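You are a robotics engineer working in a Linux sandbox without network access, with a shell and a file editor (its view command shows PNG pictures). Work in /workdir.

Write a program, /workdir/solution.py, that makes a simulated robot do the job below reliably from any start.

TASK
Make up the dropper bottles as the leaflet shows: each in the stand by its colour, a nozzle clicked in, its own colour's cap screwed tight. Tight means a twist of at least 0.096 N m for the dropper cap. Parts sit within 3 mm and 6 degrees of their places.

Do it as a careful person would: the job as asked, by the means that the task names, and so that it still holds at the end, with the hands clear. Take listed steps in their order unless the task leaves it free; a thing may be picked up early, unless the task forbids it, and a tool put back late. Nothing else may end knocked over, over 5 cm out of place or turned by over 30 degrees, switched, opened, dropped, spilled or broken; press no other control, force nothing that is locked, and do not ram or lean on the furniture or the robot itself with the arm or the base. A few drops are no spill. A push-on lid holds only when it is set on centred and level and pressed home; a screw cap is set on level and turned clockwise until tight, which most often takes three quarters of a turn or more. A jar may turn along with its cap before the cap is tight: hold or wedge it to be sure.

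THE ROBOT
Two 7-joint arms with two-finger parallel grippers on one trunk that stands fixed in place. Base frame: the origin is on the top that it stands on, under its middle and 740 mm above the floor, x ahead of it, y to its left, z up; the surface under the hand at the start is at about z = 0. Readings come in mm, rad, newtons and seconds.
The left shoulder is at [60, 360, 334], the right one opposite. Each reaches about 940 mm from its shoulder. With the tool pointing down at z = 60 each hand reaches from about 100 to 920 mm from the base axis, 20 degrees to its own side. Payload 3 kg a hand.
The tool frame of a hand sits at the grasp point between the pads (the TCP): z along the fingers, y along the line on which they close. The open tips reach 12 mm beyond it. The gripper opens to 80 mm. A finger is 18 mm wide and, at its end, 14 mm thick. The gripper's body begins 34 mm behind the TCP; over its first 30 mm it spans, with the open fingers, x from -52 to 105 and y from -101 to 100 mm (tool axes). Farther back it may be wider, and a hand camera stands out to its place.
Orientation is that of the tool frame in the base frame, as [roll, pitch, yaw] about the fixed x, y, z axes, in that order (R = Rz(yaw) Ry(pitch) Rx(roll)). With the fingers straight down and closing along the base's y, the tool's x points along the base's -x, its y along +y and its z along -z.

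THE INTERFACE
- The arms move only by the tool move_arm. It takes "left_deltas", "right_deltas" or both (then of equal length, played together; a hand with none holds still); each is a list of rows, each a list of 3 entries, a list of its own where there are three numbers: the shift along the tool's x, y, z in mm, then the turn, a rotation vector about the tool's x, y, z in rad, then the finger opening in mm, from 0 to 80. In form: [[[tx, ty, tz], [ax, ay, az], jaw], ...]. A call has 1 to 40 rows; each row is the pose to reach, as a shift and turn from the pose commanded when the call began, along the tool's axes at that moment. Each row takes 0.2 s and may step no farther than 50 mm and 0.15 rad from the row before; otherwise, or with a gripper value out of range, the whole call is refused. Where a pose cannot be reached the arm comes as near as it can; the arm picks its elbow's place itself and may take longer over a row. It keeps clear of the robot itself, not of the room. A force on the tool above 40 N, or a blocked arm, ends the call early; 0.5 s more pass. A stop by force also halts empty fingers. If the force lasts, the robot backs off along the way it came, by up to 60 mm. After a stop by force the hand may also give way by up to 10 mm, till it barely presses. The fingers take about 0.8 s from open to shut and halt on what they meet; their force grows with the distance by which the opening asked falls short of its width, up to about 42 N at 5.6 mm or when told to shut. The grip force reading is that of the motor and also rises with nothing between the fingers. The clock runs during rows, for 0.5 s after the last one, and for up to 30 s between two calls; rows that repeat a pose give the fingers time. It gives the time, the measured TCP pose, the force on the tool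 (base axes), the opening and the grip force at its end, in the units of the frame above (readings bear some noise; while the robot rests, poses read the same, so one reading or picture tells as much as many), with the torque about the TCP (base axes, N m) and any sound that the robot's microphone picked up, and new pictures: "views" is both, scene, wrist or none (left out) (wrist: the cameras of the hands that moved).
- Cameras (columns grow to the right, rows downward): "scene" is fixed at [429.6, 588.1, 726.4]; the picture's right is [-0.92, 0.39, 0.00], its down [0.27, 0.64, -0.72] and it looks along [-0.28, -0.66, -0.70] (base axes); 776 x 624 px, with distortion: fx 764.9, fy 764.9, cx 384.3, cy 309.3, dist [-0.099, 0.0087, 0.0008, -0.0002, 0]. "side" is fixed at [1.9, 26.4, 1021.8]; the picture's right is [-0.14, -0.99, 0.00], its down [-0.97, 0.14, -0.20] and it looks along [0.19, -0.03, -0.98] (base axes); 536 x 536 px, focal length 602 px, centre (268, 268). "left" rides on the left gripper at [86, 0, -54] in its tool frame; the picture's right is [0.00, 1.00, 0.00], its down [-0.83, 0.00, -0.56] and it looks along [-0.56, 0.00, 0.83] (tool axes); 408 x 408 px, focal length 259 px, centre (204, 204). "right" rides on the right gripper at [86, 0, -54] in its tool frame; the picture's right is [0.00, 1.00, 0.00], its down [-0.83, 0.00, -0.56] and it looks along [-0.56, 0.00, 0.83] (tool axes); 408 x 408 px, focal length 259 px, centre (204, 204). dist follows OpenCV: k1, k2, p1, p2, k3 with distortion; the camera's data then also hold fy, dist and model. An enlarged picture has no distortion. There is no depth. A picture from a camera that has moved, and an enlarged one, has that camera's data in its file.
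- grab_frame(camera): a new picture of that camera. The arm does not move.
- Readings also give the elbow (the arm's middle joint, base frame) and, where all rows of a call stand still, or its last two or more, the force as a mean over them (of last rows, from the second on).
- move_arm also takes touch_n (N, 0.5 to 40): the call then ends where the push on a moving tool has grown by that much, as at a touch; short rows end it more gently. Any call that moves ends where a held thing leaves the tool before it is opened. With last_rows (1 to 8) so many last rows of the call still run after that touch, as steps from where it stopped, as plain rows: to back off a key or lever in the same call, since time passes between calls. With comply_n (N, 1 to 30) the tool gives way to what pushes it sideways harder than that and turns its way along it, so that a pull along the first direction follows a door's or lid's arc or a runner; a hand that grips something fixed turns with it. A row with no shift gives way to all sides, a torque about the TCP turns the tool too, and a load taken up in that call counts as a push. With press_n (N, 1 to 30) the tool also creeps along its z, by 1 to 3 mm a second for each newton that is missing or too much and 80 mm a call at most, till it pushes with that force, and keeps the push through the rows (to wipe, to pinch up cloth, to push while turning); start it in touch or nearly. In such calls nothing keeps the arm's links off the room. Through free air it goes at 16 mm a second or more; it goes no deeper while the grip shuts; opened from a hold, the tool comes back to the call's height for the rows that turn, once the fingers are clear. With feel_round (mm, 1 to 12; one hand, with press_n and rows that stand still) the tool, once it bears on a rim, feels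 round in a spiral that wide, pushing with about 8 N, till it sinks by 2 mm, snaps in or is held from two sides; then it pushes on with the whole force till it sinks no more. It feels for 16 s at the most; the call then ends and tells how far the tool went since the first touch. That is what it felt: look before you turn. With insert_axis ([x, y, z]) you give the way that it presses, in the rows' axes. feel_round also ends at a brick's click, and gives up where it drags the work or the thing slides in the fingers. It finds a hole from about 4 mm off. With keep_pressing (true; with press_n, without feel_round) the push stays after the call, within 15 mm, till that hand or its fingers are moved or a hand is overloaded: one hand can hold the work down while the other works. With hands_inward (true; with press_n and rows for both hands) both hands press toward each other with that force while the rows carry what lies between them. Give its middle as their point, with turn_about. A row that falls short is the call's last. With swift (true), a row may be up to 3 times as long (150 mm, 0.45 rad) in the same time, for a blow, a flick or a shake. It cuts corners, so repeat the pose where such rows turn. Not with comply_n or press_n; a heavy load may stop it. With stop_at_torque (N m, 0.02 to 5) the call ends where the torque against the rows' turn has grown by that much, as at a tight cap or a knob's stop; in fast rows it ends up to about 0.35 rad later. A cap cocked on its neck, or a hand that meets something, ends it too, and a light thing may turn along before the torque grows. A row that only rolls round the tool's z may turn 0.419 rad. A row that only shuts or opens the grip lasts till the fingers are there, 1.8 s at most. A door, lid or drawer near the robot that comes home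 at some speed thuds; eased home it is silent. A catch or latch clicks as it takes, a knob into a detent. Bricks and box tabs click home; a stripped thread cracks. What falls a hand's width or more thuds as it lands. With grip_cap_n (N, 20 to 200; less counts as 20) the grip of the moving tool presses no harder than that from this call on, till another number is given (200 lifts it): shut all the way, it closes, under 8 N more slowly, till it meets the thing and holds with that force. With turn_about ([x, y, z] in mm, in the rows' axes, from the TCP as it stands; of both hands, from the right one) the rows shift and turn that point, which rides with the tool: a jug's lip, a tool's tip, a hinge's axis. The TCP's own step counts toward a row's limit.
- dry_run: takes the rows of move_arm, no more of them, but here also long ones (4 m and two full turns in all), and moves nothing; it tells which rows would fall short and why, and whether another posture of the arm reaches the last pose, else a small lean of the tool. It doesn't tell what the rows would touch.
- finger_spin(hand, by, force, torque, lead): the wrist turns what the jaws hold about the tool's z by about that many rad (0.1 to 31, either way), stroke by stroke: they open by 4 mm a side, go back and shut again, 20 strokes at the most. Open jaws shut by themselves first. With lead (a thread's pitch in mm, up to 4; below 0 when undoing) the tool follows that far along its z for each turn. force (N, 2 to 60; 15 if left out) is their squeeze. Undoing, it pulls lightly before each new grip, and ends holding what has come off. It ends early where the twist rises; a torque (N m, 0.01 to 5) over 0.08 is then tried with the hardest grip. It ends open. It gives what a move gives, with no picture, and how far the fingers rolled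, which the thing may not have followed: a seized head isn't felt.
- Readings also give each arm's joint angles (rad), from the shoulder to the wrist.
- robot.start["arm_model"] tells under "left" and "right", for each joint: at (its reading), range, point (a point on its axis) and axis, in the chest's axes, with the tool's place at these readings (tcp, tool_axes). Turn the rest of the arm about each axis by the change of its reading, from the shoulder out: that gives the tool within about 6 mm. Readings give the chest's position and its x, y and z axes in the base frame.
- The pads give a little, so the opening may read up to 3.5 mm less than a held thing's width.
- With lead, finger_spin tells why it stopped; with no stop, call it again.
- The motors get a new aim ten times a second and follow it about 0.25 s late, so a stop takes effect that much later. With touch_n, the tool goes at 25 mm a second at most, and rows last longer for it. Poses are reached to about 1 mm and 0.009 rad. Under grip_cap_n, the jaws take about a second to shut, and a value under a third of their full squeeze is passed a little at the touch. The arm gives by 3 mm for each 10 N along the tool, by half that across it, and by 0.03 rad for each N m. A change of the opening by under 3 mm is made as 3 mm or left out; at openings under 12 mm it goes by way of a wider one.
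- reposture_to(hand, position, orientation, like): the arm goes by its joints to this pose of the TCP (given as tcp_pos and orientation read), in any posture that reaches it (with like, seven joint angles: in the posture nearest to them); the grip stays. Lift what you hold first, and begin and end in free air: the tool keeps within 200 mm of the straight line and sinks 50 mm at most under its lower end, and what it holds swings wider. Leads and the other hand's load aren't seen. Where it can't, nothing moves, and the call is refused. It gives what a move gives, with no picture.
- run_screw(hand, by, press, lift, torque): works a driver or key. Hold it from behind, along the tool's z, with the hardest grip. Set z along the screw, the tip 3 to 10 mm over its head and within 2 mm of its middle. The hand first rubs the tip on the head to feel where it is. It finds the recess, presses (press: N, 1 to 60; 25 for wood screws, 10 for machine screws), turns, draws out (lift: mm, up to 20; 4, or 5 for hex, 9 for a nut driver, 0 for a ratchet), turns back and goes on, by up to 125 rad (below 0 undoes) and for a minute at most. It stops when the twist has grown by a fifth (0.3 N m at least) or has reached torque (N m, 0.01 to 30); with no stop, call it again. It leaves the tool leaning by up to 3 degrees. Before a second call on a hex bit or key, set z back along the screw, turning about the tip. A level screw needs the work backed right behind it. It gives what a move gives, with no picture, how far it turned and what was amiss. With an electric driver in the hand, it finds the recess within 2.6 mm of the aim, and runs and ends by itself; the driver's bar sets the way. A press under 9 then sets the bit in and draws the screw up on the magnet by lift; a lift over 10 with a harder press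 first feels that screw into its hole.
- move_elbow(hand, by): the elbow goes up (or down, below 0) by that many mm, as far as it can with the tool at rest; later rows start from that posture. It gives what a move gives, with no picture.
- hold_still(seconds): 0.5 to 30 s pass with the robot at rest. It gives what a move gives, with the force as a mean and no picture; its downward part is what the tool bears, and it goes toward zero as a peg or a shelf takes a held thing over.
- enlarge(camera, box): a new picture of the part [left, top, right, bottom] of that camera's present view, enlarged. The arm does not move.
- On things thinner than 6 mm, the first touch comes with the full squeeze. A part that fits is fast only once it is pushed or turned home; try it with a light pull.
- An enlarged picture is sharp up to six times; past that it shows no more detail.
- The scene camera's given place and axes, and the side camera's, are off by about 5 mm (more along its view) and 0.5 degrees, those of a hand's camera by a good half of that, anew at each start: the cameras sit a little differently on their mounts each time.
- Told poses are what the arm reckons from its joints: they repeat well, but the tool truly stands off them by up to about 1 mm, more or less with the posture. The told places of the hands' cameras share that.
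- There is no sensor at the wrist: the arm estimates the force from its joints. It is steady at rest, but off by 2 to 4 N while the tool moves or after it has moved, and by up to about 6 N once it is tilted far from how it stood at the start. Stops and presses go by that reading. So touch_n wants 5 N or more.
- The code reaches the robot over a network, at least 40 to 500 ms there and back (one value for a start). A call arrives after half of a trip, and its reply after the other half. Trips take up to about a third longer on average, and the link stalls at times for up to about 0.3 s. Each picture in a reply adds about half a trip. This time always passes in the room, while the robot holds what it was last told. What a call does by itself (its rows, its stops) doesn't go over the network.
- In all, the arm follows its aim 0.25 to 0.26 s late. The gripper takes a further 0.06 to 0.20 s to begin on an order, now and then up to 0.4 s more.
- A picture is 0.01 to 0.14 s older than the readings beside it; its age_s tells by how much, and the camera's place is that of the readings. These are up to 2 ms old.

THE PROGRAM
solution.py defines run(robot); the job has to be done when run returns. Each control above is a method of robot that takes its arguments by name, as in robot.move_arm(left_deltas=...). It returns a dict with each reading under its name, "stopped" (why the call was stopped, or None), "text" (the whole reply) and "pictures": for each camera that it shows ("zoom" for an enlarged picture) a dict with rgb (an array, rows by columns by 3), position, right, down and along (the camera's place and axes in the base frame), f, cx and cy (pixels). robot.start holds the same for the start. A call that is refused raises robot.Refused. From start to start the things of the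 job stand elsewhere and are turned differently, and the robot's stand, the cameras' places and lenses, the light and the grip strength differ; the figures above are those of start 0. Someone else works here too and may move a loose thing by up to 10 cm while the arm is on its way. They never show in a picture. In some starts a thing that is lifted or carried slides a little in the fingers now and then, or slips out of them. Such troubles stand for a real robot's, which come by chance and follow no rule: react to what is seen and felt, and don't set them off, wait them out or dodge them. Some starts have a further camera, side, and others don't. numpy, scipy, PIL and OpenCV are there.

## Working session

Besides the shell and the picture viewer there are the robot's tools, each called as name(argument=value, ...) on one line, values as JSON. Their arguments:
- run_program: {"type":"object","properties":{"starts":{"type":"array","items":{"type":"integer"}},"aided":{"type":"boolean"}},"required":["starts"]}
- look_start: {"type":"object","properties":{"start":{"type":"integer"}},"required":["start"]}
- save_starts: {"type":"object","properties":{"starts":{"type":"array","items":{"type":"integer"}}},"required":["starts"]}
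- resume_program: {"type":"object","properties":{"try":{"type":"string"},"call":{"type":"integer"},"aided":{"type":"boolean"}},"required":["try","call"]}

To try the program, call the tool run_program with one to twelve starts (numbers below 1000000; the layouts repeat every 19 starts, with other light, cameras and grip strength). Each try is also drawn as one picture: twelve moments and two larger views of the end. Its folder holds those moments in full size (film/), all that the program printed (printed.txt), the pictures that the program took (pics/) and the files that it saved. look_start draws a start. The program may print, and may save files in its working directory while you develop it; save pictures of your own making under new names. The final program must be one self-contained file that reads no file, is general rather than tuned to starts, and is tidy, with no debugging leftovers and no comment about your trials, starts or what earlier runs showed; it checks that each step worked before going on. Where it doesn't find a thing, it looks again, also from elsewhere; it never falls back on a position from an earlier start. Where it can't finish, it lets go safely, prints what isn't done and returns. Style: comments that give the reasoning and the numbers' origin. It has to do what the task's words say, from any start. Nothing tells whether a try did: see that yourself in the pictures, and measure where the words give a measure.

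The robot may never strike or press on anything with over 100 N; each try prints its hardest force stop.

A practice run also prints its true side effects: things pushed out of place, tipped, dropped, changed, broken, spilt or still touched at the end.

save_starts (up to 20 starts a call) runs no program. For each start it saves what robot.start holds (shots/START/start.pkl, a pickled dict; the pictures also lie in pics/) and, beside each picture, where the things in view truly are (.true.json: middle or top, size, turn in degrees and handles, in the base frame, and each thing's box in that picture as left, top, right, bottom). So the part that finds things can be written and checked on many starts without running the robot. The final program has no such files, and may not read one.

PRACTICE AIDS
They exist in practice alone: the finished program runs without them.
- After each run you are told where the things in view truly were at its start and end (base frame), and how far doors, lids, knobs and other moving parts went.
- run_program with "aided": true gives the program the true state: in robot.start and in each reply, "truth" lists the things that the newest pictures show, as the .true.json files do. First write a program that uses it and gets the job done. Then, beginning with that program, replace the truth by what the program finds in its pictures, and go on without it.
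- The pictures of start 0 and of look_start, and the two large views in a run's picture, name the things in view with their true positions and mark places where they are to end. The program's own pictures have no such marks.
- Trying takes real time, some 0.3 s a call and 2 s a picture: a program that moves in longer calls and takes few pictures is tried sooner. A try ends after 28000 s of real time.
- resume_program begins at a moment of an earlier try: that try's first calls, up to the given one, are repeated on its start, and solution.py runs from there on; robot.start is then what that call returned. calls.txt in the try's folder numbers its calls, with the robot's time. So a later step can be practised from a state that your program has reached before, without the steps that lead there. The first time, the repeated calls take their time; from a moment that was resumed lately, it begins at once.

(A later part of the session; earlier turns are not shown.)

```bash
cd /workdir && cat src/p2_shapes.py src/p6_plan.py
```

```text
# ---------------------------------------------------------------- the things of the job
# All sizes were measured by fitting outlines to enlarged pictures of the parts.

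COLOURS = ('red', 'yellow', 'blue')

# Nozzle: origin in the flange's underside, z toward the tip.
PLUG_RADIUS, PLUG_LENGTH, FLANGE_RADIUS, FLANGE_HEIGHT, NOZZLE_RADIUS, NOZZLE_TIP = 5.85, 7., 8.35, 2., 6.05, 26.
NOZZLE_RISE = -0.27             # of its axis when it lies on flange and tip
# Cap: origin in the middle, z toward the closed end.
CAP_RADIUS, CAP_HALF, CAP_BORE = 13., 21.5, 9.
# Bottle: origin in the middle of its foot. Its wall is clear, so what shows is the paint within.
BOTTLE_HALF, PAINT_HALF, BOTTLE_HEIGHT, NECK_RADIUS = 17., 16.25, 77.9, 8.55
# Stand: origin under its middle, x along the row of pockets, y from the dots to the pockets.
STAND_HALF, STAND_HEIGHT, PITCH, DOT_Y, POCKET_Y, POCKET_FLOOR = (105., 43.), 26., 64., -28., 9., 3.9
# Nozzle holder: origin under its middle, x along its three holes.
HOLDER_HALF, HOLDER_HEIGHT, HOLE_PITCH = (67.5, 25.), 16., 45.
# Leaflet: an A3 sheet that leans back; origin in the middle of its lower edge, x away from the robot.
LEAFLET_HALF, LEAFLET_LENGTH, LEAFLET_LEAN = 210., 297., 0.52


class Shape:
    """A solid as convex pieces. Marks are convex too, but lie on it in plain view."""

    def __init__(self, pieces, marks=()):
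        self.pieces, self.marks = list(pieces), list(marks)
        points = np.vstack(self.pieces + self.marks)
        self.middle = (points.min(0) + points.max(0)) / 2
        self.radius = np.linalg.norm(points - self.middle, axis=1).max()


NOZZLE = Shape([lathe((PLUG_RADIUS - 1, -PLUG_LENGTH), (PLUG_RADIUS, 1.2 - PLUG_LENGTH), (PLUG_RADIUS, 0)),
                lathe((FLANGE_RADIUS, 0), (FLANGE_RADIUS, FLANGE_HEIGHT)),
                lathe((NOZZLE_RADIUS, FLANGE_HEIGHT), (NOZZLE_RADIUS, 11), (2.45, 17)),
                lathe((2.45, 17), (1.35, NOZZLE_TIP))])
CAP = Shape([lathe((CAP_RADIUS - 0.5, -CAP_HALF), (CAP_RADIUS, 0.5 - CAP_HALF), (CAP_RADIUS, CAP_HALF - 1.6),
                   (CAP_RADIUS - 0.5, CAP_HALF - 0.5), (CAP_RADIUS - 1.6, CAP_HALF))])
NECK = Shape([], [lathe((NECK_RADIUS, 65.5), (NECK_RADIUS, BOTTLE_HEIGHT))])
BOTTLE = Shape([lathe((0.2, 0, PAINT_HALF - 3.3), (3.1, 3.3, PAINT_HALF), (3.1, 54.2, PAINT_HALF),
                      (0.7, 56.6, PAINT_HALF - 2.4)),
                lathe((15.8, 56.6), (NECK_RADIUS, 65.5))], NECK.marks)
STAND = Shape([lathe((1, 0, STAND_HALF), (1, STAND_HEIGHT, STAND_HALF))],
              [ring(7.5, STAND_HEIGHT) + (k * PITCH, DOT_Y, 0) for k in (-1, 0, 1)])
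HOLDER = Shape([lathe((0.5, 0, HOLDER_HALF), (0.5, HOLDER_HEIGHT, HOLDER_HALF))])
LEAFLET = Shape([carry(turn(Y * LEAFLET_LEAN), corners([0], (-LEAFLET_HALF, LEAFLET_HALF), (0, LEAFLET_LENGTH)) - (4, 0, 0))])
SHAPES = {'nozzle': NOZZLE, 'cap': CAP, 'bottle': BOTTLE, 'stand': STAND, 'holder': HOLDER, 'leaflet': LEAFLET}


def resting(kind, spot, level, azimuth, rise):
    """A part's pose with its middle over the spot, its axis along that heading and its lowest point on the level."""
    shape = SHAPES[kind]
    place = turn(Z * azimuth) @ turn(Y * (np.pi / 2 - rise))
    middle = carry(place, shape.middle)
    return shift(spot[0] - middle[0], spot[1] - middle[1], level - carry(place, np.vstack(shape.pieces))[:, 2].min()) @ place


class Thing:
    """leans: it does not lie or stand in its plain way, so its height and slant have to be measured too."""

    def __init__(self, kind, place, colour=None, leans=False):
        self.kind, self.place, self.colour, self.leans, self.shape = kind, place, colour, leans, SHAPES[kind]

    def __str__(self):
        return f'{self.colour} {self.kind}' if self.colour else self.kind

    def at(self, place):
        return Thing(self.kind, place, self.colour)

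    def laid_flat(self):
        return self.at(resting(self.kind, self.middle, 0, self.azimuth, NOZZLE_RISE if self.kind == 'nozzle' else 0))

    @property
    def middle(self):
        return carry(self.place, self.shape.middle)

    @property
    def axis(self):
        return self.place[:3, 2]

    @property
    def azimuth(self):
        return np.arctan2(self.axis[1], self.axis[0])

    @property
    def lowest(self):
        return carry(self.place, np.vstack(self.shape.pieces))[:, 2].min()

    def blocks(self):
        place = self.place
        if self.kind == 'nozzle':
            return [post(place, NOZZLE_RADIUS, -PLUG_LENGTH, 14), post(place, FLANGE_RADIUS, 0, FLANGE_HEIGHT),
                    post(place, 3, 14, NOZZLE_TIP)]
        if self.kind == 'cap':
            return [post(place, CAP_RADIUS, -CAP_HALF, CAP_HALF)]
        if self.kind == 'bottle':
            return [Block(place @ shift(z=29), (BOTTLE_HALF, BOTTLE_HALF, 29), 4), post(place, 9, 58, BOTTLE_HEIGHT)]
        if self.kind == 'leaflet':      # the sheet, a little steeper to be safe, and its foot behind it
            return [Block(place @ turn(Y * (LEAFLET_LEAN - 0.03)) @ shift(55, 0, 150), (60, LEAFLET_HALF + 2, 155)),
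                    Block(place @ shift(95), (100, LEAFLET_HALF + 2, 3))]
        half, height = (STAND_HALF, STAND_HEIGHT) if self.kind == 'stand' else (HOLDER_HALF, HOLDER_HEIGHT)
        return [Block(place @ shift(z=height / 2), (*half, height / 2))]


def blocks_of(things):
    return [block for thing in things for block in thing.blocks()]
# ---------------------------------------------------------------- planning

STANDOFF = 90.      # a straight approach along the fingers begins this far back
SKIM = 1.           # the fingertips stay this far over what a part lies on
LIFT = 40.          # enough to clear the stand, the holder and whatever lies beside the part
# A part is put in by a grasp from the top along its axis: the TCP's height in the part's frame, and the width there.
# The fingertips end 0.8 mm over the nozzle's flange, at the cap's middle, and 16 mm over the stand for a bottle.
TOP_GRASP = {'nozzle': (FLANGE_HEIGHT + TIP + 0.8, 2 * NOZZLE_RADIUS), 'cap': (13.5, 2 * CAP_RADIUS),
             'bottle': (50., 2 * BOTTLE_HALF)}
# A lying part is taken by its lower end, to leave the top to the other hand: the height that the fingers stay under
# in the part's frame, how deep they reach beside the axis, the width there, and the slants that keep the hands apart.
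END_GRASP = {'nozzle': (-1, 6, 2 * PLUG_RADIUS, (0, -0.27)), 'cap': (-1, 12, 2 * CAP_RADIUS, (0, -0.25, -0.45)),
             'bottle': (28, 12, 2 * BOTTLE_HALF, (0, -0.3))}
# How far over its seat a part hovers, so that it does not hide the seat, and where it is about to go in.
HOVER = {'bottle': 70., 'nozzle': 35., 'cap': 60.}
ENTRY = {'bottle': 27., 'nozzle': 13., 'cap': 17.}

# use: 'fit' if the part can be put in with this grasp, 'give' if it can be handed over, 'move' if only set down again.
# hold: the tool's pose in the part's frame. Costs have no unit; at 5 or so a thing is only just possible.
Grasp = namedtuple('Grasp', 'use hold width opening cost')
Way = namedtuple('Way', 'cost arm grasp joints')
DIRECT, ANY = ('fit', 'give'), ('fit', 'give', 'move')


def top_hold(kind, roll=0., pitch=0.):
    return shift(z=TOP_GRASP[kind][0]) @ turn(Z * roll) @ turn(Y * (np.pi + pitch))


def rolls(kind):
    return np.linspace(0, 2 * np.pi, 4 if kind == 'bottle' else 24, endpoint=False)


def pinch(part, height, skew, lean):
    """A hold over that point of a part's axis, with the fingers across the axis but for the skew, and leaning.

    The TCP stays 4 mm short of the axis, and farther if the fingertips would come too near what the part lies on.
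    """
    tool = shift(*carry(part.place, (0, 0, height))) @ turn(Z * (part.azimuth + skew)) @ turn(Y * (np.pi + lean))
    tips = tool[2, 3] + TIP * tool[2, 2] - FINGER_HALF * abs(tool[2, 0])
    return inverse(part.place) @ tool @ shift(z=min((tips - max(part.lowest, 0) - SKIM) / abs(tool[2, 2]), -4))


def direct_grasps(part):
    """The grasps of a resting part that lead on to its seat: use, hold, width and cost."""
    kind, rise = part.kind, np.arcsin(np.clip(part.axis[2], -1, 1))
    if rise > 1.4:
        for roll, pitch in itertools.product(rolls(kind), np.arange(-3, 4) * 0.25 if kind == 'bottle' else [0]):
            yield 'fit', top_hold(kind, roll, pitch), TOP_GRASP[kind][1], 4 * abs(pitch)
        for roll in np.arange(12) * np.pi / 6 if kind == 'bottle' else ():      # by the neck, from any side
            yield 'fit', shift(z=26) @ top_hold(kind, roll), 2 * NECK_RADIUS, 4
    elif rise < -1.4 and kind == 'cap':
        for roll in rolls(kind):
            yield 'give', turn(Y * np.pi) @ top_hold(kind, roll), 2 * CAP_RADIUS, 0
    elif not part.leans:
        limit, depth, width, slants = END_GRASP[kind]
        for slant in slants:
            height = limit - FINGER_HALF / np.cos(slant) - depth * abs(np.tan(slant))
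            yield 'give', pinch(part, height, 0, slant - rise), width, 6 * abs(slant)


def moving_grasps(part):
    """To get a part out of a tight spot, it may be pinched across, lengthwise or, if it is a nozzle, in between."""
    if part.kind == 'bottle' and part.axis[2] > 0.5:
        return
    points = np.vstack([np.linspace(piece[:-48], piece[48:], 12).reshape(-1, 3)[::2] for piece in part.shape.pieces])
    count = 12 if part.kind == 'nozzle' or abs(part.axis[2]) > 0.9 else 4
    for skew, lean, aside in itertools.product(np.arange(count) * 2 * np.pi / count, np.arange(-2, 3) * 0.2, (-4, 0, 4)):
        hold = pinch(part, FLANGE_HEIGHT if part.kind == 'nozzle' else part.shape.middle[2], skew, lean) @ shift(aside)
        x, y, _ = carry(inverse(hold), points).T
        y = y[np.abs(x) < FINGER_HALF + 1.5]
        if len(y) and np.ptp(y) < 60:
            yield 'move', hold @ shift(y=y.min() + np.ptp(y) / 2), np.ptp(y), 3 * abs(np.sin(skew)) + 2 * abs(lean) + abs(aside) / 8


def grasps(part, uses):
    """All grasps for these uses, whether or not there is room: with 6 mm of play a side, or with 3 if need be."""
    found = itertools.chain(direct_grasps(part), moving_grasps(part) if 'move' in uses else ())
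    return [Grasp(use, hold, width, width + play, cost + extra)
            for use, hold, width, cost in found if use in uses for play, extra in ((12, 0), (6, 1.5))]


def hand_room(tools, openings, blocks):
    """Room round the fingers, which may skim the table, and round the rest of the hand.

    The robot's own guard halts a hand 6 to 30 mm from an arm's base, so the room there counts half.
    """
    fingers, hand = placed(tools, finger_points(openings)), placed(tools, HAND_POINTS)
    return (np.where(fingers[..., 2].min(1) > SKIM / 2, clearance(fingers, blocks + BASES), -1),
            np.min([clearance(hand, blocks), clearance(hand, BASES) / 2, hand[..., 2].min(1)], 0))


def arm_room(arm, joints, blocks):
    balls, radii = arm.chain.balls(joints)
    return np.minimum(clearance(balls, blocks, radii), (balls[..., 2] - radii).min(1))


def postures(arm, paths, openings, blocks):
    """For short paths of tool poses (path, pose): the joints at the last pose and a cost, infinite if it can't be done.

    The fingers need 1.5 mm, since they go where things were measured closely; hand and arm need 4 mm.
    """
    paths = np.asarray(paths)
    openings = np.broadcast_to(openings, len(paths))
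    joints, costs, strain = np.zeros((len(paths), 7)), np.zeros(len(paths)), np.zeros(len(paths))
    for tools in paths.swapaxes(0, 1):
        alive = np.isfinite(costs)
        if alive.any():
            fingers, hand = hand_room(tools[alive], openings[alive], blocks)
            tight = 6 * (1 - np.minimum(fingers, 6) / 6) + 4 * (1 - np.minimum(hand, 16) / 16)
            costs[alive] = np.where((fingers > 1.5) & (hand > 4), np.maximum(costs[alive], tight), np.inf)
    for step, tools in enumerate(paths.swapaxes(0, 1)):
        alive = np.isfinite(costs)
        if alive.any():
            joints[alive], reached = arm.chain.solve(tools[alive], joints[alive] if step else None)
            spare = np.minimum(joints - arm.chain.low, arm.chain.high - joints).min(1)[alive]
            strain[alive] = np.maximum(strain[alive], 5 * (1 - spare / 0.35))
            costs[alive] += np.where(reached & (spare > 0.08) & (arm_room(arm, joints[alive], blocks) > 4), 0, np.inf)
    return joints, costs + strain


def approach_path(tool):
    return [tool, shift(z=LIFT) @ tool, tool @ shift(z=-20), tool @ shift(z=-50), tool @ shift(z=-STANDOFF)]


def ways_to_take(arm, part, options, blocks):
    """Those of the grasps that the arm has room for, each with its posture at the standoff."""
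    if not options:
        return []
    joints, costs = postures(arm, [approach_path(part.place @ grasp.hold) for grasp in options],
                             [grasp.opening for grasp in options], blocks)
    return [Way(cost + grasp.cost + 0.2 * np.abs(posture - arm.home).max(), arm, grasp, posture)
            for grasp, posture, cost in zip(options, joints, costs) if np.isfinite(cost)]


def way_to_seat(arm, kind, hold, seat, blocks):
    """The best turn of a part about its seat's axis: the cost, the turn and the posture in which it hovers."""
    turns = np.array([turn(Z * roll) for roll in rolls(kind)])
    paths = [[tool, tool @ shift(z=-60), shift(z=ENTRY[kind]) @ tool, shift(z=HOVER[kind]) @ tool]
             for tool in seat @ turns @ hold]
    joints, costs = postures(arm, paths, TOP_GRASP[kind][1] + 14, blocks)
    # A cap is to be turned clockwise, which lowers the last joint. Otherwise the less that joint moves the better.
    costs += 0.1 * np.abs(joints[:, 6] - (arm.chain.high[6] if kind == 'cap' else arm.joints[6]))
    return min(zip(costs, turns, joints), key=first)


def free_roll(arm, blocks):
    """How far the open hand can roll back and forth about its z, within the last joint's range and clear of things."""
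    spans = []
    for sign, spare in ((-1, arm.chain.high[6] - arm.joints[6]), (1, arm.joints[6] - arm.chain.low[6])):
        angles = np.arange(0, max(spare - 0.3, 0.01), 0.1)
        fingers, hand = hand_room([arm.tool @ turn(Z * sign * angle) for angle in angles], [44] * len(angles), blocks)
        spans.append(angles[max(np.cumprod((fingers > 1.5) & (hand > 6)).sum() - 1, 0)])
    return spans


def meeting(giver, taker, near, blocks):
    """Where to hand the giver's load over: both postures and the taker's hold.

    The hands lean toward each other by the same angle. Low is best, since a part that slips then does not roll far.
    """
    part, hold = giver.load
    behind = -hold[:3, 2]
    rise = np.pi / 2 - angle_between(behind, Z) / 2
    end_on = behind[2] < -0.9
    side = np.arctan2(*hold[1::-1, 0] if end_on else behind[1::-1])     # this side of the part is turned up
    # Crossed fingers straighten a nozzle both ways; thicker parts leave room only for parallel ones.
    crossings = (np.pi / 2, -np.pi / 2) if part.kind == 'nozzle' or end_on else (0,)
    places = np.array([aimed(spot, heading(taker.side * np.pi / 2 + skew, rise), Z) @ turn(-Z * side)
                       for spot in corners((270, 330, 390), np.arange(-280, 281, 70), (110, 160, 230, 320))
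                       for skew in (-0.5, 0, 0.5)])
    tools = places @ hold
    giving, costs = postures(giver, np.stack([tools @ shift(z=-60), tools], 1), giver.opening + 10, blocks + [taker.base])
    costs += places[:, 2, 3] / 25 + sum(np.linalg.norm(places[:, :2, 3] - spot[:2], axis=1) for spot in near) / 150
    best = np.argsort(costs)[:80]
    options = []
    for grasp in (top_hold(part.kind, side + crossing) for crossing in crossings):
        tools = places[best] @ grasp
        taking, more = postures(taker, np.stack([tools, tools @ shift(z=-STANDOFF)], 1), TOP_GRASP[part.kind][1] + 12,
                                blocks + [giver.base])
        more += tools[:, 0, 0] < -0.5       # a camera that faces the robot has no pale leaflet behind the part
        options += zip(costs[best] + more, giving[best], taking, itertools.repeat(grasp))
    cost, *found = min(options, key=first)
    if not np.isfinite(cost):
        raise Trouble(f'there is no room to hand the {part} over')
    return found


def ways_to_put(arm, part, hold, opening, blocks):
    """Free places for a part as it now rests, roomy and near ones first: its pose there, and the posture over it."""
    spots = corners(np.arange(220, 461, 40), np.arange(-360, 361, 40), [10])
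    low, high = (clearance(spots[:, None] + (0, 0, z), blocks, enough=150.) for z in (0, 60))
    costs = np.maximum(70 - low, 0) / 8 + (150 - high) / 20 + np.linalg.norm(spots - part.middle, axis=1) / 150
    level = shift(-part.middle[0], -part.middle[1], -part.lowest) @ part.place
    for spot in spots[low > 45][np.argsort(costs[low > 45])][:20]:
        places = [shift(*spot[:2]) @ turn(Z * angle) @ level for angle in np.arange(8) * np.pi / 4]
        paths = [np.roll(approach_path(place @ hold), -2, 0) for place in places]      # ends over the place
        joints, strain = postures(arm, paths, opening, blocks)
        yield from ((places[k], joints[k]) for k in np.argsort(strain) if strain[k] < 4)


def leg(arm, start, end, upright):
    """Postures and tool poses on the way by the joints, in steps that fit a row. upright: an axis to keep vertical."""
    count = int((np.abs(end - start) / ([0.055] * 4 + [0.13] * 3)).sum()) + 2
    joints = np.linspace(start, end, count)
    tools = arm.chain.forward(joints)[0]
    if upright is not None:
        for tool in tools:
            tool[:3, :3] = turn(np.cross(tool[:3, :3] @ upright, Z))[:3, :3] @ tool[:3, :3]
    return joints, tools


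def route(arm, goal, blocks):
    """The lowest way to a posture that keeps 25 mm of room, or near its ends as much as those have.

    Gives its legs, and whether the load is to be kept upright on them.
    """
    ends = np.array([arm.joints, goal])
    tools = arm.chain.forward(ends)[0]
    load, upright = np.zeros((1, 3)), None
    if arm.load:
        part, hold = arm.load
        load = carry(inverse(hold), np.vstack(part.shape.pieces)[::5])
        if part.kind == 'bottle' and min((tool @ inverse(hold))[2, 2] for tool in tools) > 0.95:
            upright = inverse(hold)[:3, 2]      # an open bottle is carried level
    options = []
    for arch, height in itertools.product((0, 0.25, 0.5, None), (0, 130, 180, 250, 340)):
        raised, reached = arm.chain.solve([shift(z=max(height - tool[2, 3], 0)) @ tool for tool in tools], ends)
        used = reached & (height > tools[:, 2, 3] + 10)
        if height and not used.any():
            continue
        # Between the raised ends the way may arch, with the shoulder leaning back, or lead by the home posture.
        middle = np.where(used[:, None], raised, ends).mean(0)
        vias = [arm.home] if arch is None else [middle - arch * np.eye(7)[1]] if arch else []
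        stops = [ends[0], *raised[:1][used[:1]], *vias, *raised[1:][used[1:]], goal]
        legs = [leg(arm, start, end, upright) for start, end in zip(stops, stops[1:])]
        joints, poses = (np.concatenate(column) for column in zip(*legs))
        points = placed(poses, np.vstack([finger_points(arm.opening)[0], HAND_POINTS, load]))
        room = np.min([clearance(points, blocks + BASES), points[..., 2].min(1), arm_room(arm, joints, blocks)], 0)
        gone = np.r_[0, np.cumsum(np.linalg.norm(np.diff(points, axis=0), axis=2).max(1))]
        slack = (room - np.minimum(25, np.minimum(room[0] + gone / 8, room[-1] + (gone[-1] - gone) / 8) - 3)).min()
        if slack >= 0:
            return legs, upright is not None
        if room.min() > min(room[0], room[-1], 8) - 1:
            options.append((slack, legs))
    if not options:
        raise Trouble(f'there is no free way for the {arm.name} arm')
    return max(options, key=first)[1], upright is not None
```

```bash
cd /workdir && cat src/p3_vision.py
```

```text
# ---------------------------------------------------------------- pictures and outline fitting

class View:
    """A picture with the pose of its camera (x right, y down, z along the view)."""

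    def __init__(self, picture, camera, covers=(), table=(0, 0)):
        """covers: convex pieces in front of all else. table: the table's green and warm in this camera."""
        self.rgb, self.focal, self.camera, self.table = picture['rgb'], picture['f'], camera, table
        self.centre = np.array([picture['cx'], picture['cy']]) - 0.5    # pixel k spans k to k + 1
        self.size = np.array(self.rgb.shape[1::-1])
        self.eye = camera[:3, 3]
        # Differences of logarithms keep a surface's colour the same in light and shade.
        red, green, blue = cv2.split(np.log(cv2.GaussianBlur(self.rgb.astype(np.float32), (0, 0), 0.8) + 8))
        self.light, self.green, self.warm = (red + green + blue) / 3, green - (red + blue) / 2, red - blue
        # White differs from the table by only 0.1 in green, so that channel is raised above shadow edges.
        self.channels = cv2.merge([self.light, 5 * self.green, self.warm])
        self.covers = [self.hull(cover)[1] for cover in covers]
        self.maps = {}

    def depth(self, points):
        return (points - self.eye) @ self.camera[:3, 2]

    def project(self, points):
        local = (points - self.eye) @ self.camera[:3, :3]
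        return self.centre + self.focal * local[..., :2] / np.maximum(local[..., 2:], 1)

    def scale(self, point):
        """Pixels a mm at that point."""
        return self.focal / max(self.depth(point), 1)

    def ray(self, pixels):
        flat = (np.asarray(pixels, float) - self.centre) / self.focal
        return np.concatenate([flat, np.ones_like(flat[..., :1])], -1) @ self.camera[:3, :3].T

    def on_level(self, pixels, height):
        ray = self.ray(pixels)
        return self.eye + ray * (height - self.eye[2]) / np.minimum(ray[..., 2:], -1e-3)

    def hull(self, points):
        pixels = self.project(points)
        order = cv2.convexHull(pixels.astype(np.float32), returnPoints=False).ravel()
        return order, pixels[order]

    def shows(self, pixels, margin=2):
        """Which pixels lie in the picture and are not behind a finger."""
        seen = ((pixels > margin) & (pixels < self.size - 1 - margin)).all(-1)
        for cover in self.covers:
            seen &= outside(cover, pixels) > margin
        return seen

    def hidden(self, points, blocks):
        """Which points have a block between them and the camera."""
        steps = np.geomspace(1.5, 150, 30)
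        toward = self.eye - points
        rays = points[:, None] + steps[:, None] * (toward / np.linalg.norm(toward, axis=1)[:, None])[:, None]
        middle = rays.mean(0)
        width = np.linalg.norm(rays[:, 0] - middle[0], axis=1).max()
        hidden = np.zeros(len(points), bool)
        for block in blocks:
            near = block.distance(middle) < width
            if near.any():
                hidden |= (block.distance(rays[:, near]) < -0.3).any(1)
        return hidden

    def likeness(self, colour):
        """From 0 to 1, how much each pixel looks like that colour; 'any' is all but the table's."""
        if colour not in self.maps:
            green, warm = self.green - self.table[0], self.warm - self.table[1]
            # Sun and shade change the table's green by 0.02 and its warm by 0.2; each ramp begins there or beyond.
            if colour == 'red':
                found = ramp(-green, 0.2, 0.4) * ramp(warm, 0.5, 0.9)
            elif colour == 'yellow':
                found = ramp(green, 0.05, 0.2) * ramp(warm, 0.7, 1.2)
            elif colour == 'blue':
                found = ramp(-warm, 0.5, 0.9)
            elif colour == 'wood':
                found = ramp(warm, 0.35, 0.6) * ramp(-np.abs(green + 0.05), -0.25, -0.15)
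            elif colour == 'white':
                found = (ramp(-green, 0.015, 0.07) * ramp(-np.abs(warm), -0.65, -0.45) * ramp(green, -0.35, -0.25)
                         * ramp(self.light - np.median(self.light), -1.2, -0.8))
            else:
                found = np.maximum(ramp(-green, 0.015, 0.07), ramp(np.abs(warm), 0.35, 0.6))
            self.maps[colour] = found
        return self.maps[colour]


def ramp(values, low, high):
    return np.clip((values - low) / (high - low), 0, 1).astype(np.float32)


def sample(image, pixels):
    pixels = np.asarray(pixels, np.float32)
    if pixels.ndim == 2:
        return sample(image, pixels[None])[0]
    return cv2.remap(image, pixels[..., 0], pixels[..., 1], cv2.INTER_LINEAR, borderMode=cv2.BORDER_REPLICATE)


def sides(hull):
    edges = np.roll(hull, -1, 0) - hull
    lengths = np.linalg.norm(edges, axis=1) + 1e-9
    return edges, lengths, np.c_[edges[:, 1], -edges[:, 0]] / lengths[:, None]


def outside(hull, pixels):
    """How far pixels lie outside a convex polygon (below 0: inside)."""
    _, lengths, normals = sides(hull)
    real = lengths > 1e-3
    return (pixels @ normals[real].T - (hull * normals).sum(1)[real]).max(-1)


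def outline(view, shape, place, blocks=()):
    """Points of the shape's visible outline: in its own frame, as pixels, and the outward normals."""
    spacing = max(1.5, shape.radius * view.scale(carry(place, shape.middle)) / 25)
    pieces = shape.pieces + shape.marks
    hulls = [view.hull(carry(place, piece)) for piece in pieces]
    found = []
    for k, (order, hull) in enumerate(hulls):
        edges, lengths, normals = sides(hull)
        ends = np.cumsum(lengths)
        along = np.arange(spacing / 2, ends[-1], spacing)
        side = np.searchsorted(ends, along)
        share = (1 - (ends[side] - along) / lengths[side])[:, None]
        points = pieces[k][order[side]] * (1 - share) + pieces[k][np.roll(order, -1)[side]] * share
        pixels = hull[side] + edges[side] * share
        seen = view.shows(pixels)
        for m, (_, other) in enumerate(hulls):
            if m != k and k < len(shape.pieces):
                seen &= outside(other, pixels) > 0.5
        found.append(np.c_[points, pixels, normals[side]][seen])
    found = np.vstack(found)
    if len(found):
        found = found[~view.hidden(carry(place, found[:, :3]), blocks)]
    return found[:, :3], found[:, 3:5], found[:, 5:]


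def find_edges(image, pixels, normals, reach):
    """Offset along each normal to the strongest edge within reach, and that edge's slope.

    In a picture of one channel only edges from dark to bright count.
    """
    steps = np.arange(-reach - 1, reach + 1.01, 0.5)
    profile = sample(image, pixels[:, None] + normals[:, None] * steps[:, None])
    slope = profile[:, 2:] - profile[:, :-2]
    if slope.ndim == 3:
        slope = np.linalg.norm(slope, axis=2)
    steps = steps[1:-1]
    best = np.argmax((slope * (1 - 0.4 * (steps / reach) ** 2))[:, 1:-1], 1) + 1
    before, peak, after = (slope[np.arange(len(best)), best + k] for k in (-1, 0, 1))
    vertex = np.clip(0.5 * (before - after) / np.minimum(before - 2 * peak + after, -1e-9), -1, 1)
    return steps[best] + 0.5 * vertex, peak


FLAT = (30, 30, 0, 0, 0, 1)     # spreads for a thing that rests on a level: x, y and its turn about z
FREE = (30, 30, 30, 1, 1, 1)
EDGE = 0.05                     # the least slope a pixel of a true edge; grain stays below it


def fit(views, shape, place, spread=FLAT, reach=3., blocks=(), axes=np.eye(3)):
    """Move a shape until its outline lies on the edges in all views.

    spread tells how far it may be off in shift and turn along axes; reach is the first search range in mm.
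    What the blocks hide is left out. Gives the pose and the share of the outline that has an edge under it.
    """
    basis = np.kron(np.eye(2), axes) * np.array(spread, float)
    moved = np.zeros(6)
    for share in (1, 0.6, 0.35, 0.2, 0.12):
        matches = []
        for view in views:
            points, pixels, normals = outline(view, shape, place, blocks)
            if len(points):
                scale = view.scale(carry(place, shape.middle))
                span = max(reach * share * scale, 2)
                offsets, slopes = find_edges(view.channels, pixels, normals, span)
                matches.append((view, points, pixels + offsets[:, None] * normals, normals,
                                np.minimum(slopes / (2 * EDGE), 1), scale, span))
        for _ in range(3):
            pivot = carry(place, shape.middle)
            normal, pull = np.eye(6), -moved
            for view, points, edges, normals, trust, scale, span in matches:
                points = carry(place, points)
                pixels = view.project(points)
                misses = ((edges - pixels) * normals).sum(1)
                slant = ((pixels - view.centre) * normals).sum(1) / view.focal
                pushes = np.c_[normals, -slant] @ view.camera[:3, :3].T * (view.focal / view.depth(points))[:, None]
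                rows = np.c_[pushes, np.cross(points - pivot, pushes)] @ basis
                # Cauchy weights drop stray edges. Neighbours err alike, so a point counts as good to 0.4 mm only.
                weights = trust / (1 + (misses / (0.3 * span)) ** 2) / (1 + (0.4 * scale) ** 2)
                normal = normal + rows.T @ (rows * weights[:, None])
                pull = pull + rows.T @ (weights * misses)
            step = np.linalg.solve(normal, pull)
            moved = moved + step
            step = basis @ step
            place = shift(*pivot + step[:3]) @ turn(step[3:]) @ shift(*-pivot) @ place
    return place, support(views, shape, place, blocks)


def support(views, shape, place, blocks=()):
    """The share of the outline that has an edge within a third of a mm (a pixel at least)."""
    hits = [np.zeros(0)]
    for view in views:
        _, pixels, normals = outline(view, shape, place, blocks)
        if len(pixels):
            near = max(view.scale(carry(place, shape.middle)) / 3, 1)
            offsets, slopes = find_edges(view.channels, pixels, normals, 2.5 * near)
            hits.append((np.abs(offsets) < near) & (slopes > EDGE))
    hits = np.concatenate(hits)
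    return hits.sum() / max(len(hits), 30)


def sweep(view, likeness, shape, places, radius):
    """Slide each pose's silhouette over a likeness map, up to radius mm; the best matches come first.

    The score is the correlation of the map with the silhouette against a band round it.
    """
    middle = carry(places[0], shape.middle)
    grain = shape.radius / 22                     # mm a cell: fine enough to show a flange or a corner
    zoom = 1 / (grain * view.scale(middle))
    half, span = 36, int(radius / grain) + 1
    spot = view.project(middle)
    if zoom < 0.7:
        likeness = cv2.GaussianBlur(likeness, (0, 0), 0.4 / zoom)
    grid = np.stack(np.meshgrid(*[np.arange(-half - span, half + span + 1)] * 2), -1)
    patch = sample(likeness, spot + grid / zoom) * view.shows(spot + grid / zoom, 0).astype(np.float32)
    matches = []
    for place in places:
        centre = carry(place, shape.middle)
        inner = np.zeros((2 * half + 1,) * 2, np.uint8)
        for piece in shape.pieces + shape.marks:
            cells = (view.hull(carry(place, piece))[1] - view.project(centre)) * zoom + half
            cv2.fillConvexPoly(inner, np.round(cells * 16).astype(np.int32), 1, shift=4)
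        both = cv2.dilate(inner, cv2.getStructuringElement(cv2.MORPH_ELLIPSE, (9, 9))).astype(np.float32)
        share, window = inner.sum() / both.sum(), both / both.sum()
        mean, square, cross = (cv2.matchTemplate(image, kernel.astype(np.float32), cv2.TM_CCORR) for image, kernel in
                               ((patch, window), (patch ** 2, window), (patch, (inner - share) * window)))
        scores = cross / np.sqrt(share * (1 - share) * (np.maximum(square - mean ** 2, 0) + 0.01))
        _, best, _, cell = cv2.minMaxLoc(scores)
        there = view.on_level(spot + (np.array(cell) - span) / zoom, centre[2])
        matches.append((best, shift(*there - centre) @ place))
    return sorted(matches, key=first, reverse=True)


# ---------------------------------------------------------------- the hand's camera

# Where the camera is meant to sit in the tool frame; its true seat is up to 6 mm off.
MOUNT = aimed((86.3, 0, -54.1), (-0.5622, 0, 0.8270), Y)


def finger_lines(opening):
    """Edges of both fingers as points in the tool frame, each with the direction from dark to bright."""
    lines = []
    for side in (-1, 1):
        for start, end, toward in (((8.87, 9.36, -4.5), (8.87, 9.36, 7.5), Y),    # black pad to white finger
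                                   ((7.5, 7.96, -5.79), (-3, 7.96, -5.79), Y),    # the same behind the pad
                                   ((7.4, 3, 10.87), (7.4, 7, 10.97), Z),         # the pad's tip
                                   ((8.52, 2, -5.11), (8.52, 7.5, -5.11), Z)):    # the pad's heel
            mirror = np.array([1, side, 1])
            lines.append(((np.linspace(start, end, 12) + (0, opening / 2, 0)) * mirror, toward * mirror))
    return lines


def calibrate(shots):
    """The camera's true seat, from enlarged pictures of the fingers: (picture, opening) pairs."""
    greys = [cv2.GaussianBlur(np.sqrt(picture['rgb'].astype(np.float32).mean(2)), (0, 0), 0.8) for picture, _ in shots]
    views = [View(picture, MOUNT) for picture, _ in shots]

    def lines_in(view, opening, margin):
        for k, (points, toward) in enumerate(finger_lines(opening)):
            pixels = view.project(points)
            if view.shows(pixels, margin).all():
                normal = unit((pixels[-1] - pixels[0])[::-1] * (1, -1))
                yield k, points, pixels, normal * np.sign(normal @ (view.project(points[0] + toward) - pixels[0]))

    # Coarse: of all seats on a grid of 0.8 mm, the one that has most contrast across the lines.
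    seats = corners(*[np.arange(-8, 8.1, 0.8)] * 3)
    contrast = np.zeros(len(seats))
    for view, grey, (_, opening) in zip(views, greys, shots):
        soft = cv2.GaussianBlur(grey, (0, 0), 4)
        for _, points, _, normal in lines_in(view, opening, -20):
            pixels = view.project(points[::3] - seats[:, None])
            contrast += np.minimum(sample(soft, pixels + 5 * normal) - sample(soft, pixels - 5 * normal), 4).sum(1)

    def seat(errors):
        return shift(*MOUNT[:3, 3] + errors[:3]) @ turn(errors[3:6]) @ shift(*-MOUNT[:3, 3]) @ MOUNT

    def openings(errors):
        for view, (_, opening) in zip(views, shots):
            view.camera = seat(errors)
            view.eye = view.camera[:3, 3]
        return [opening + errors[6 + (opening > 40)] for _, opening in shots]

    # Fine: shift, turn and the error of the two openings, each held by how far it is likely to be off.
    errors = np.r_[seats[contrast.argmax()], np.zeros(5)]
    likely = np.array([3, 3, 3, 0.004, 0.004, 0.004, 0.15, 0.15])
    for reach in (14, 7, 4):
        edges = []
        for n, (view, grey, opening) in enumerate(zip(views, greys, openings(errors))):
            for k, _, pixels, normal in lines_in(view, opening, 4):
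                offsets, _ = find_edges(grey, pixels, np.tile(normal, (len(pixels), 1)), reach)
                edges.append((n, k, pixels @ normal + offsets, normal))

        def misses(errors):
            lines = [finger_lines(opening) for opening in openings(errors)]
            return np.concatenate([(views[n].project(lines[n][k][0]) @ normal - found) * 1000 / views[n].focal
                                   for n, k, found, normal in edges] + [errors / likely])    # in tenths of a mm

        result = least_squares(misses, errors, loss='soft_l1', x_scale=likely, max_nfev=20)
        errors = result.x
    if np.median(np.abs(result.fun)) > 1:
        raise Trouble('the fingers do not show clearly enough to calibrate the camera')
    return seat(errors)
```

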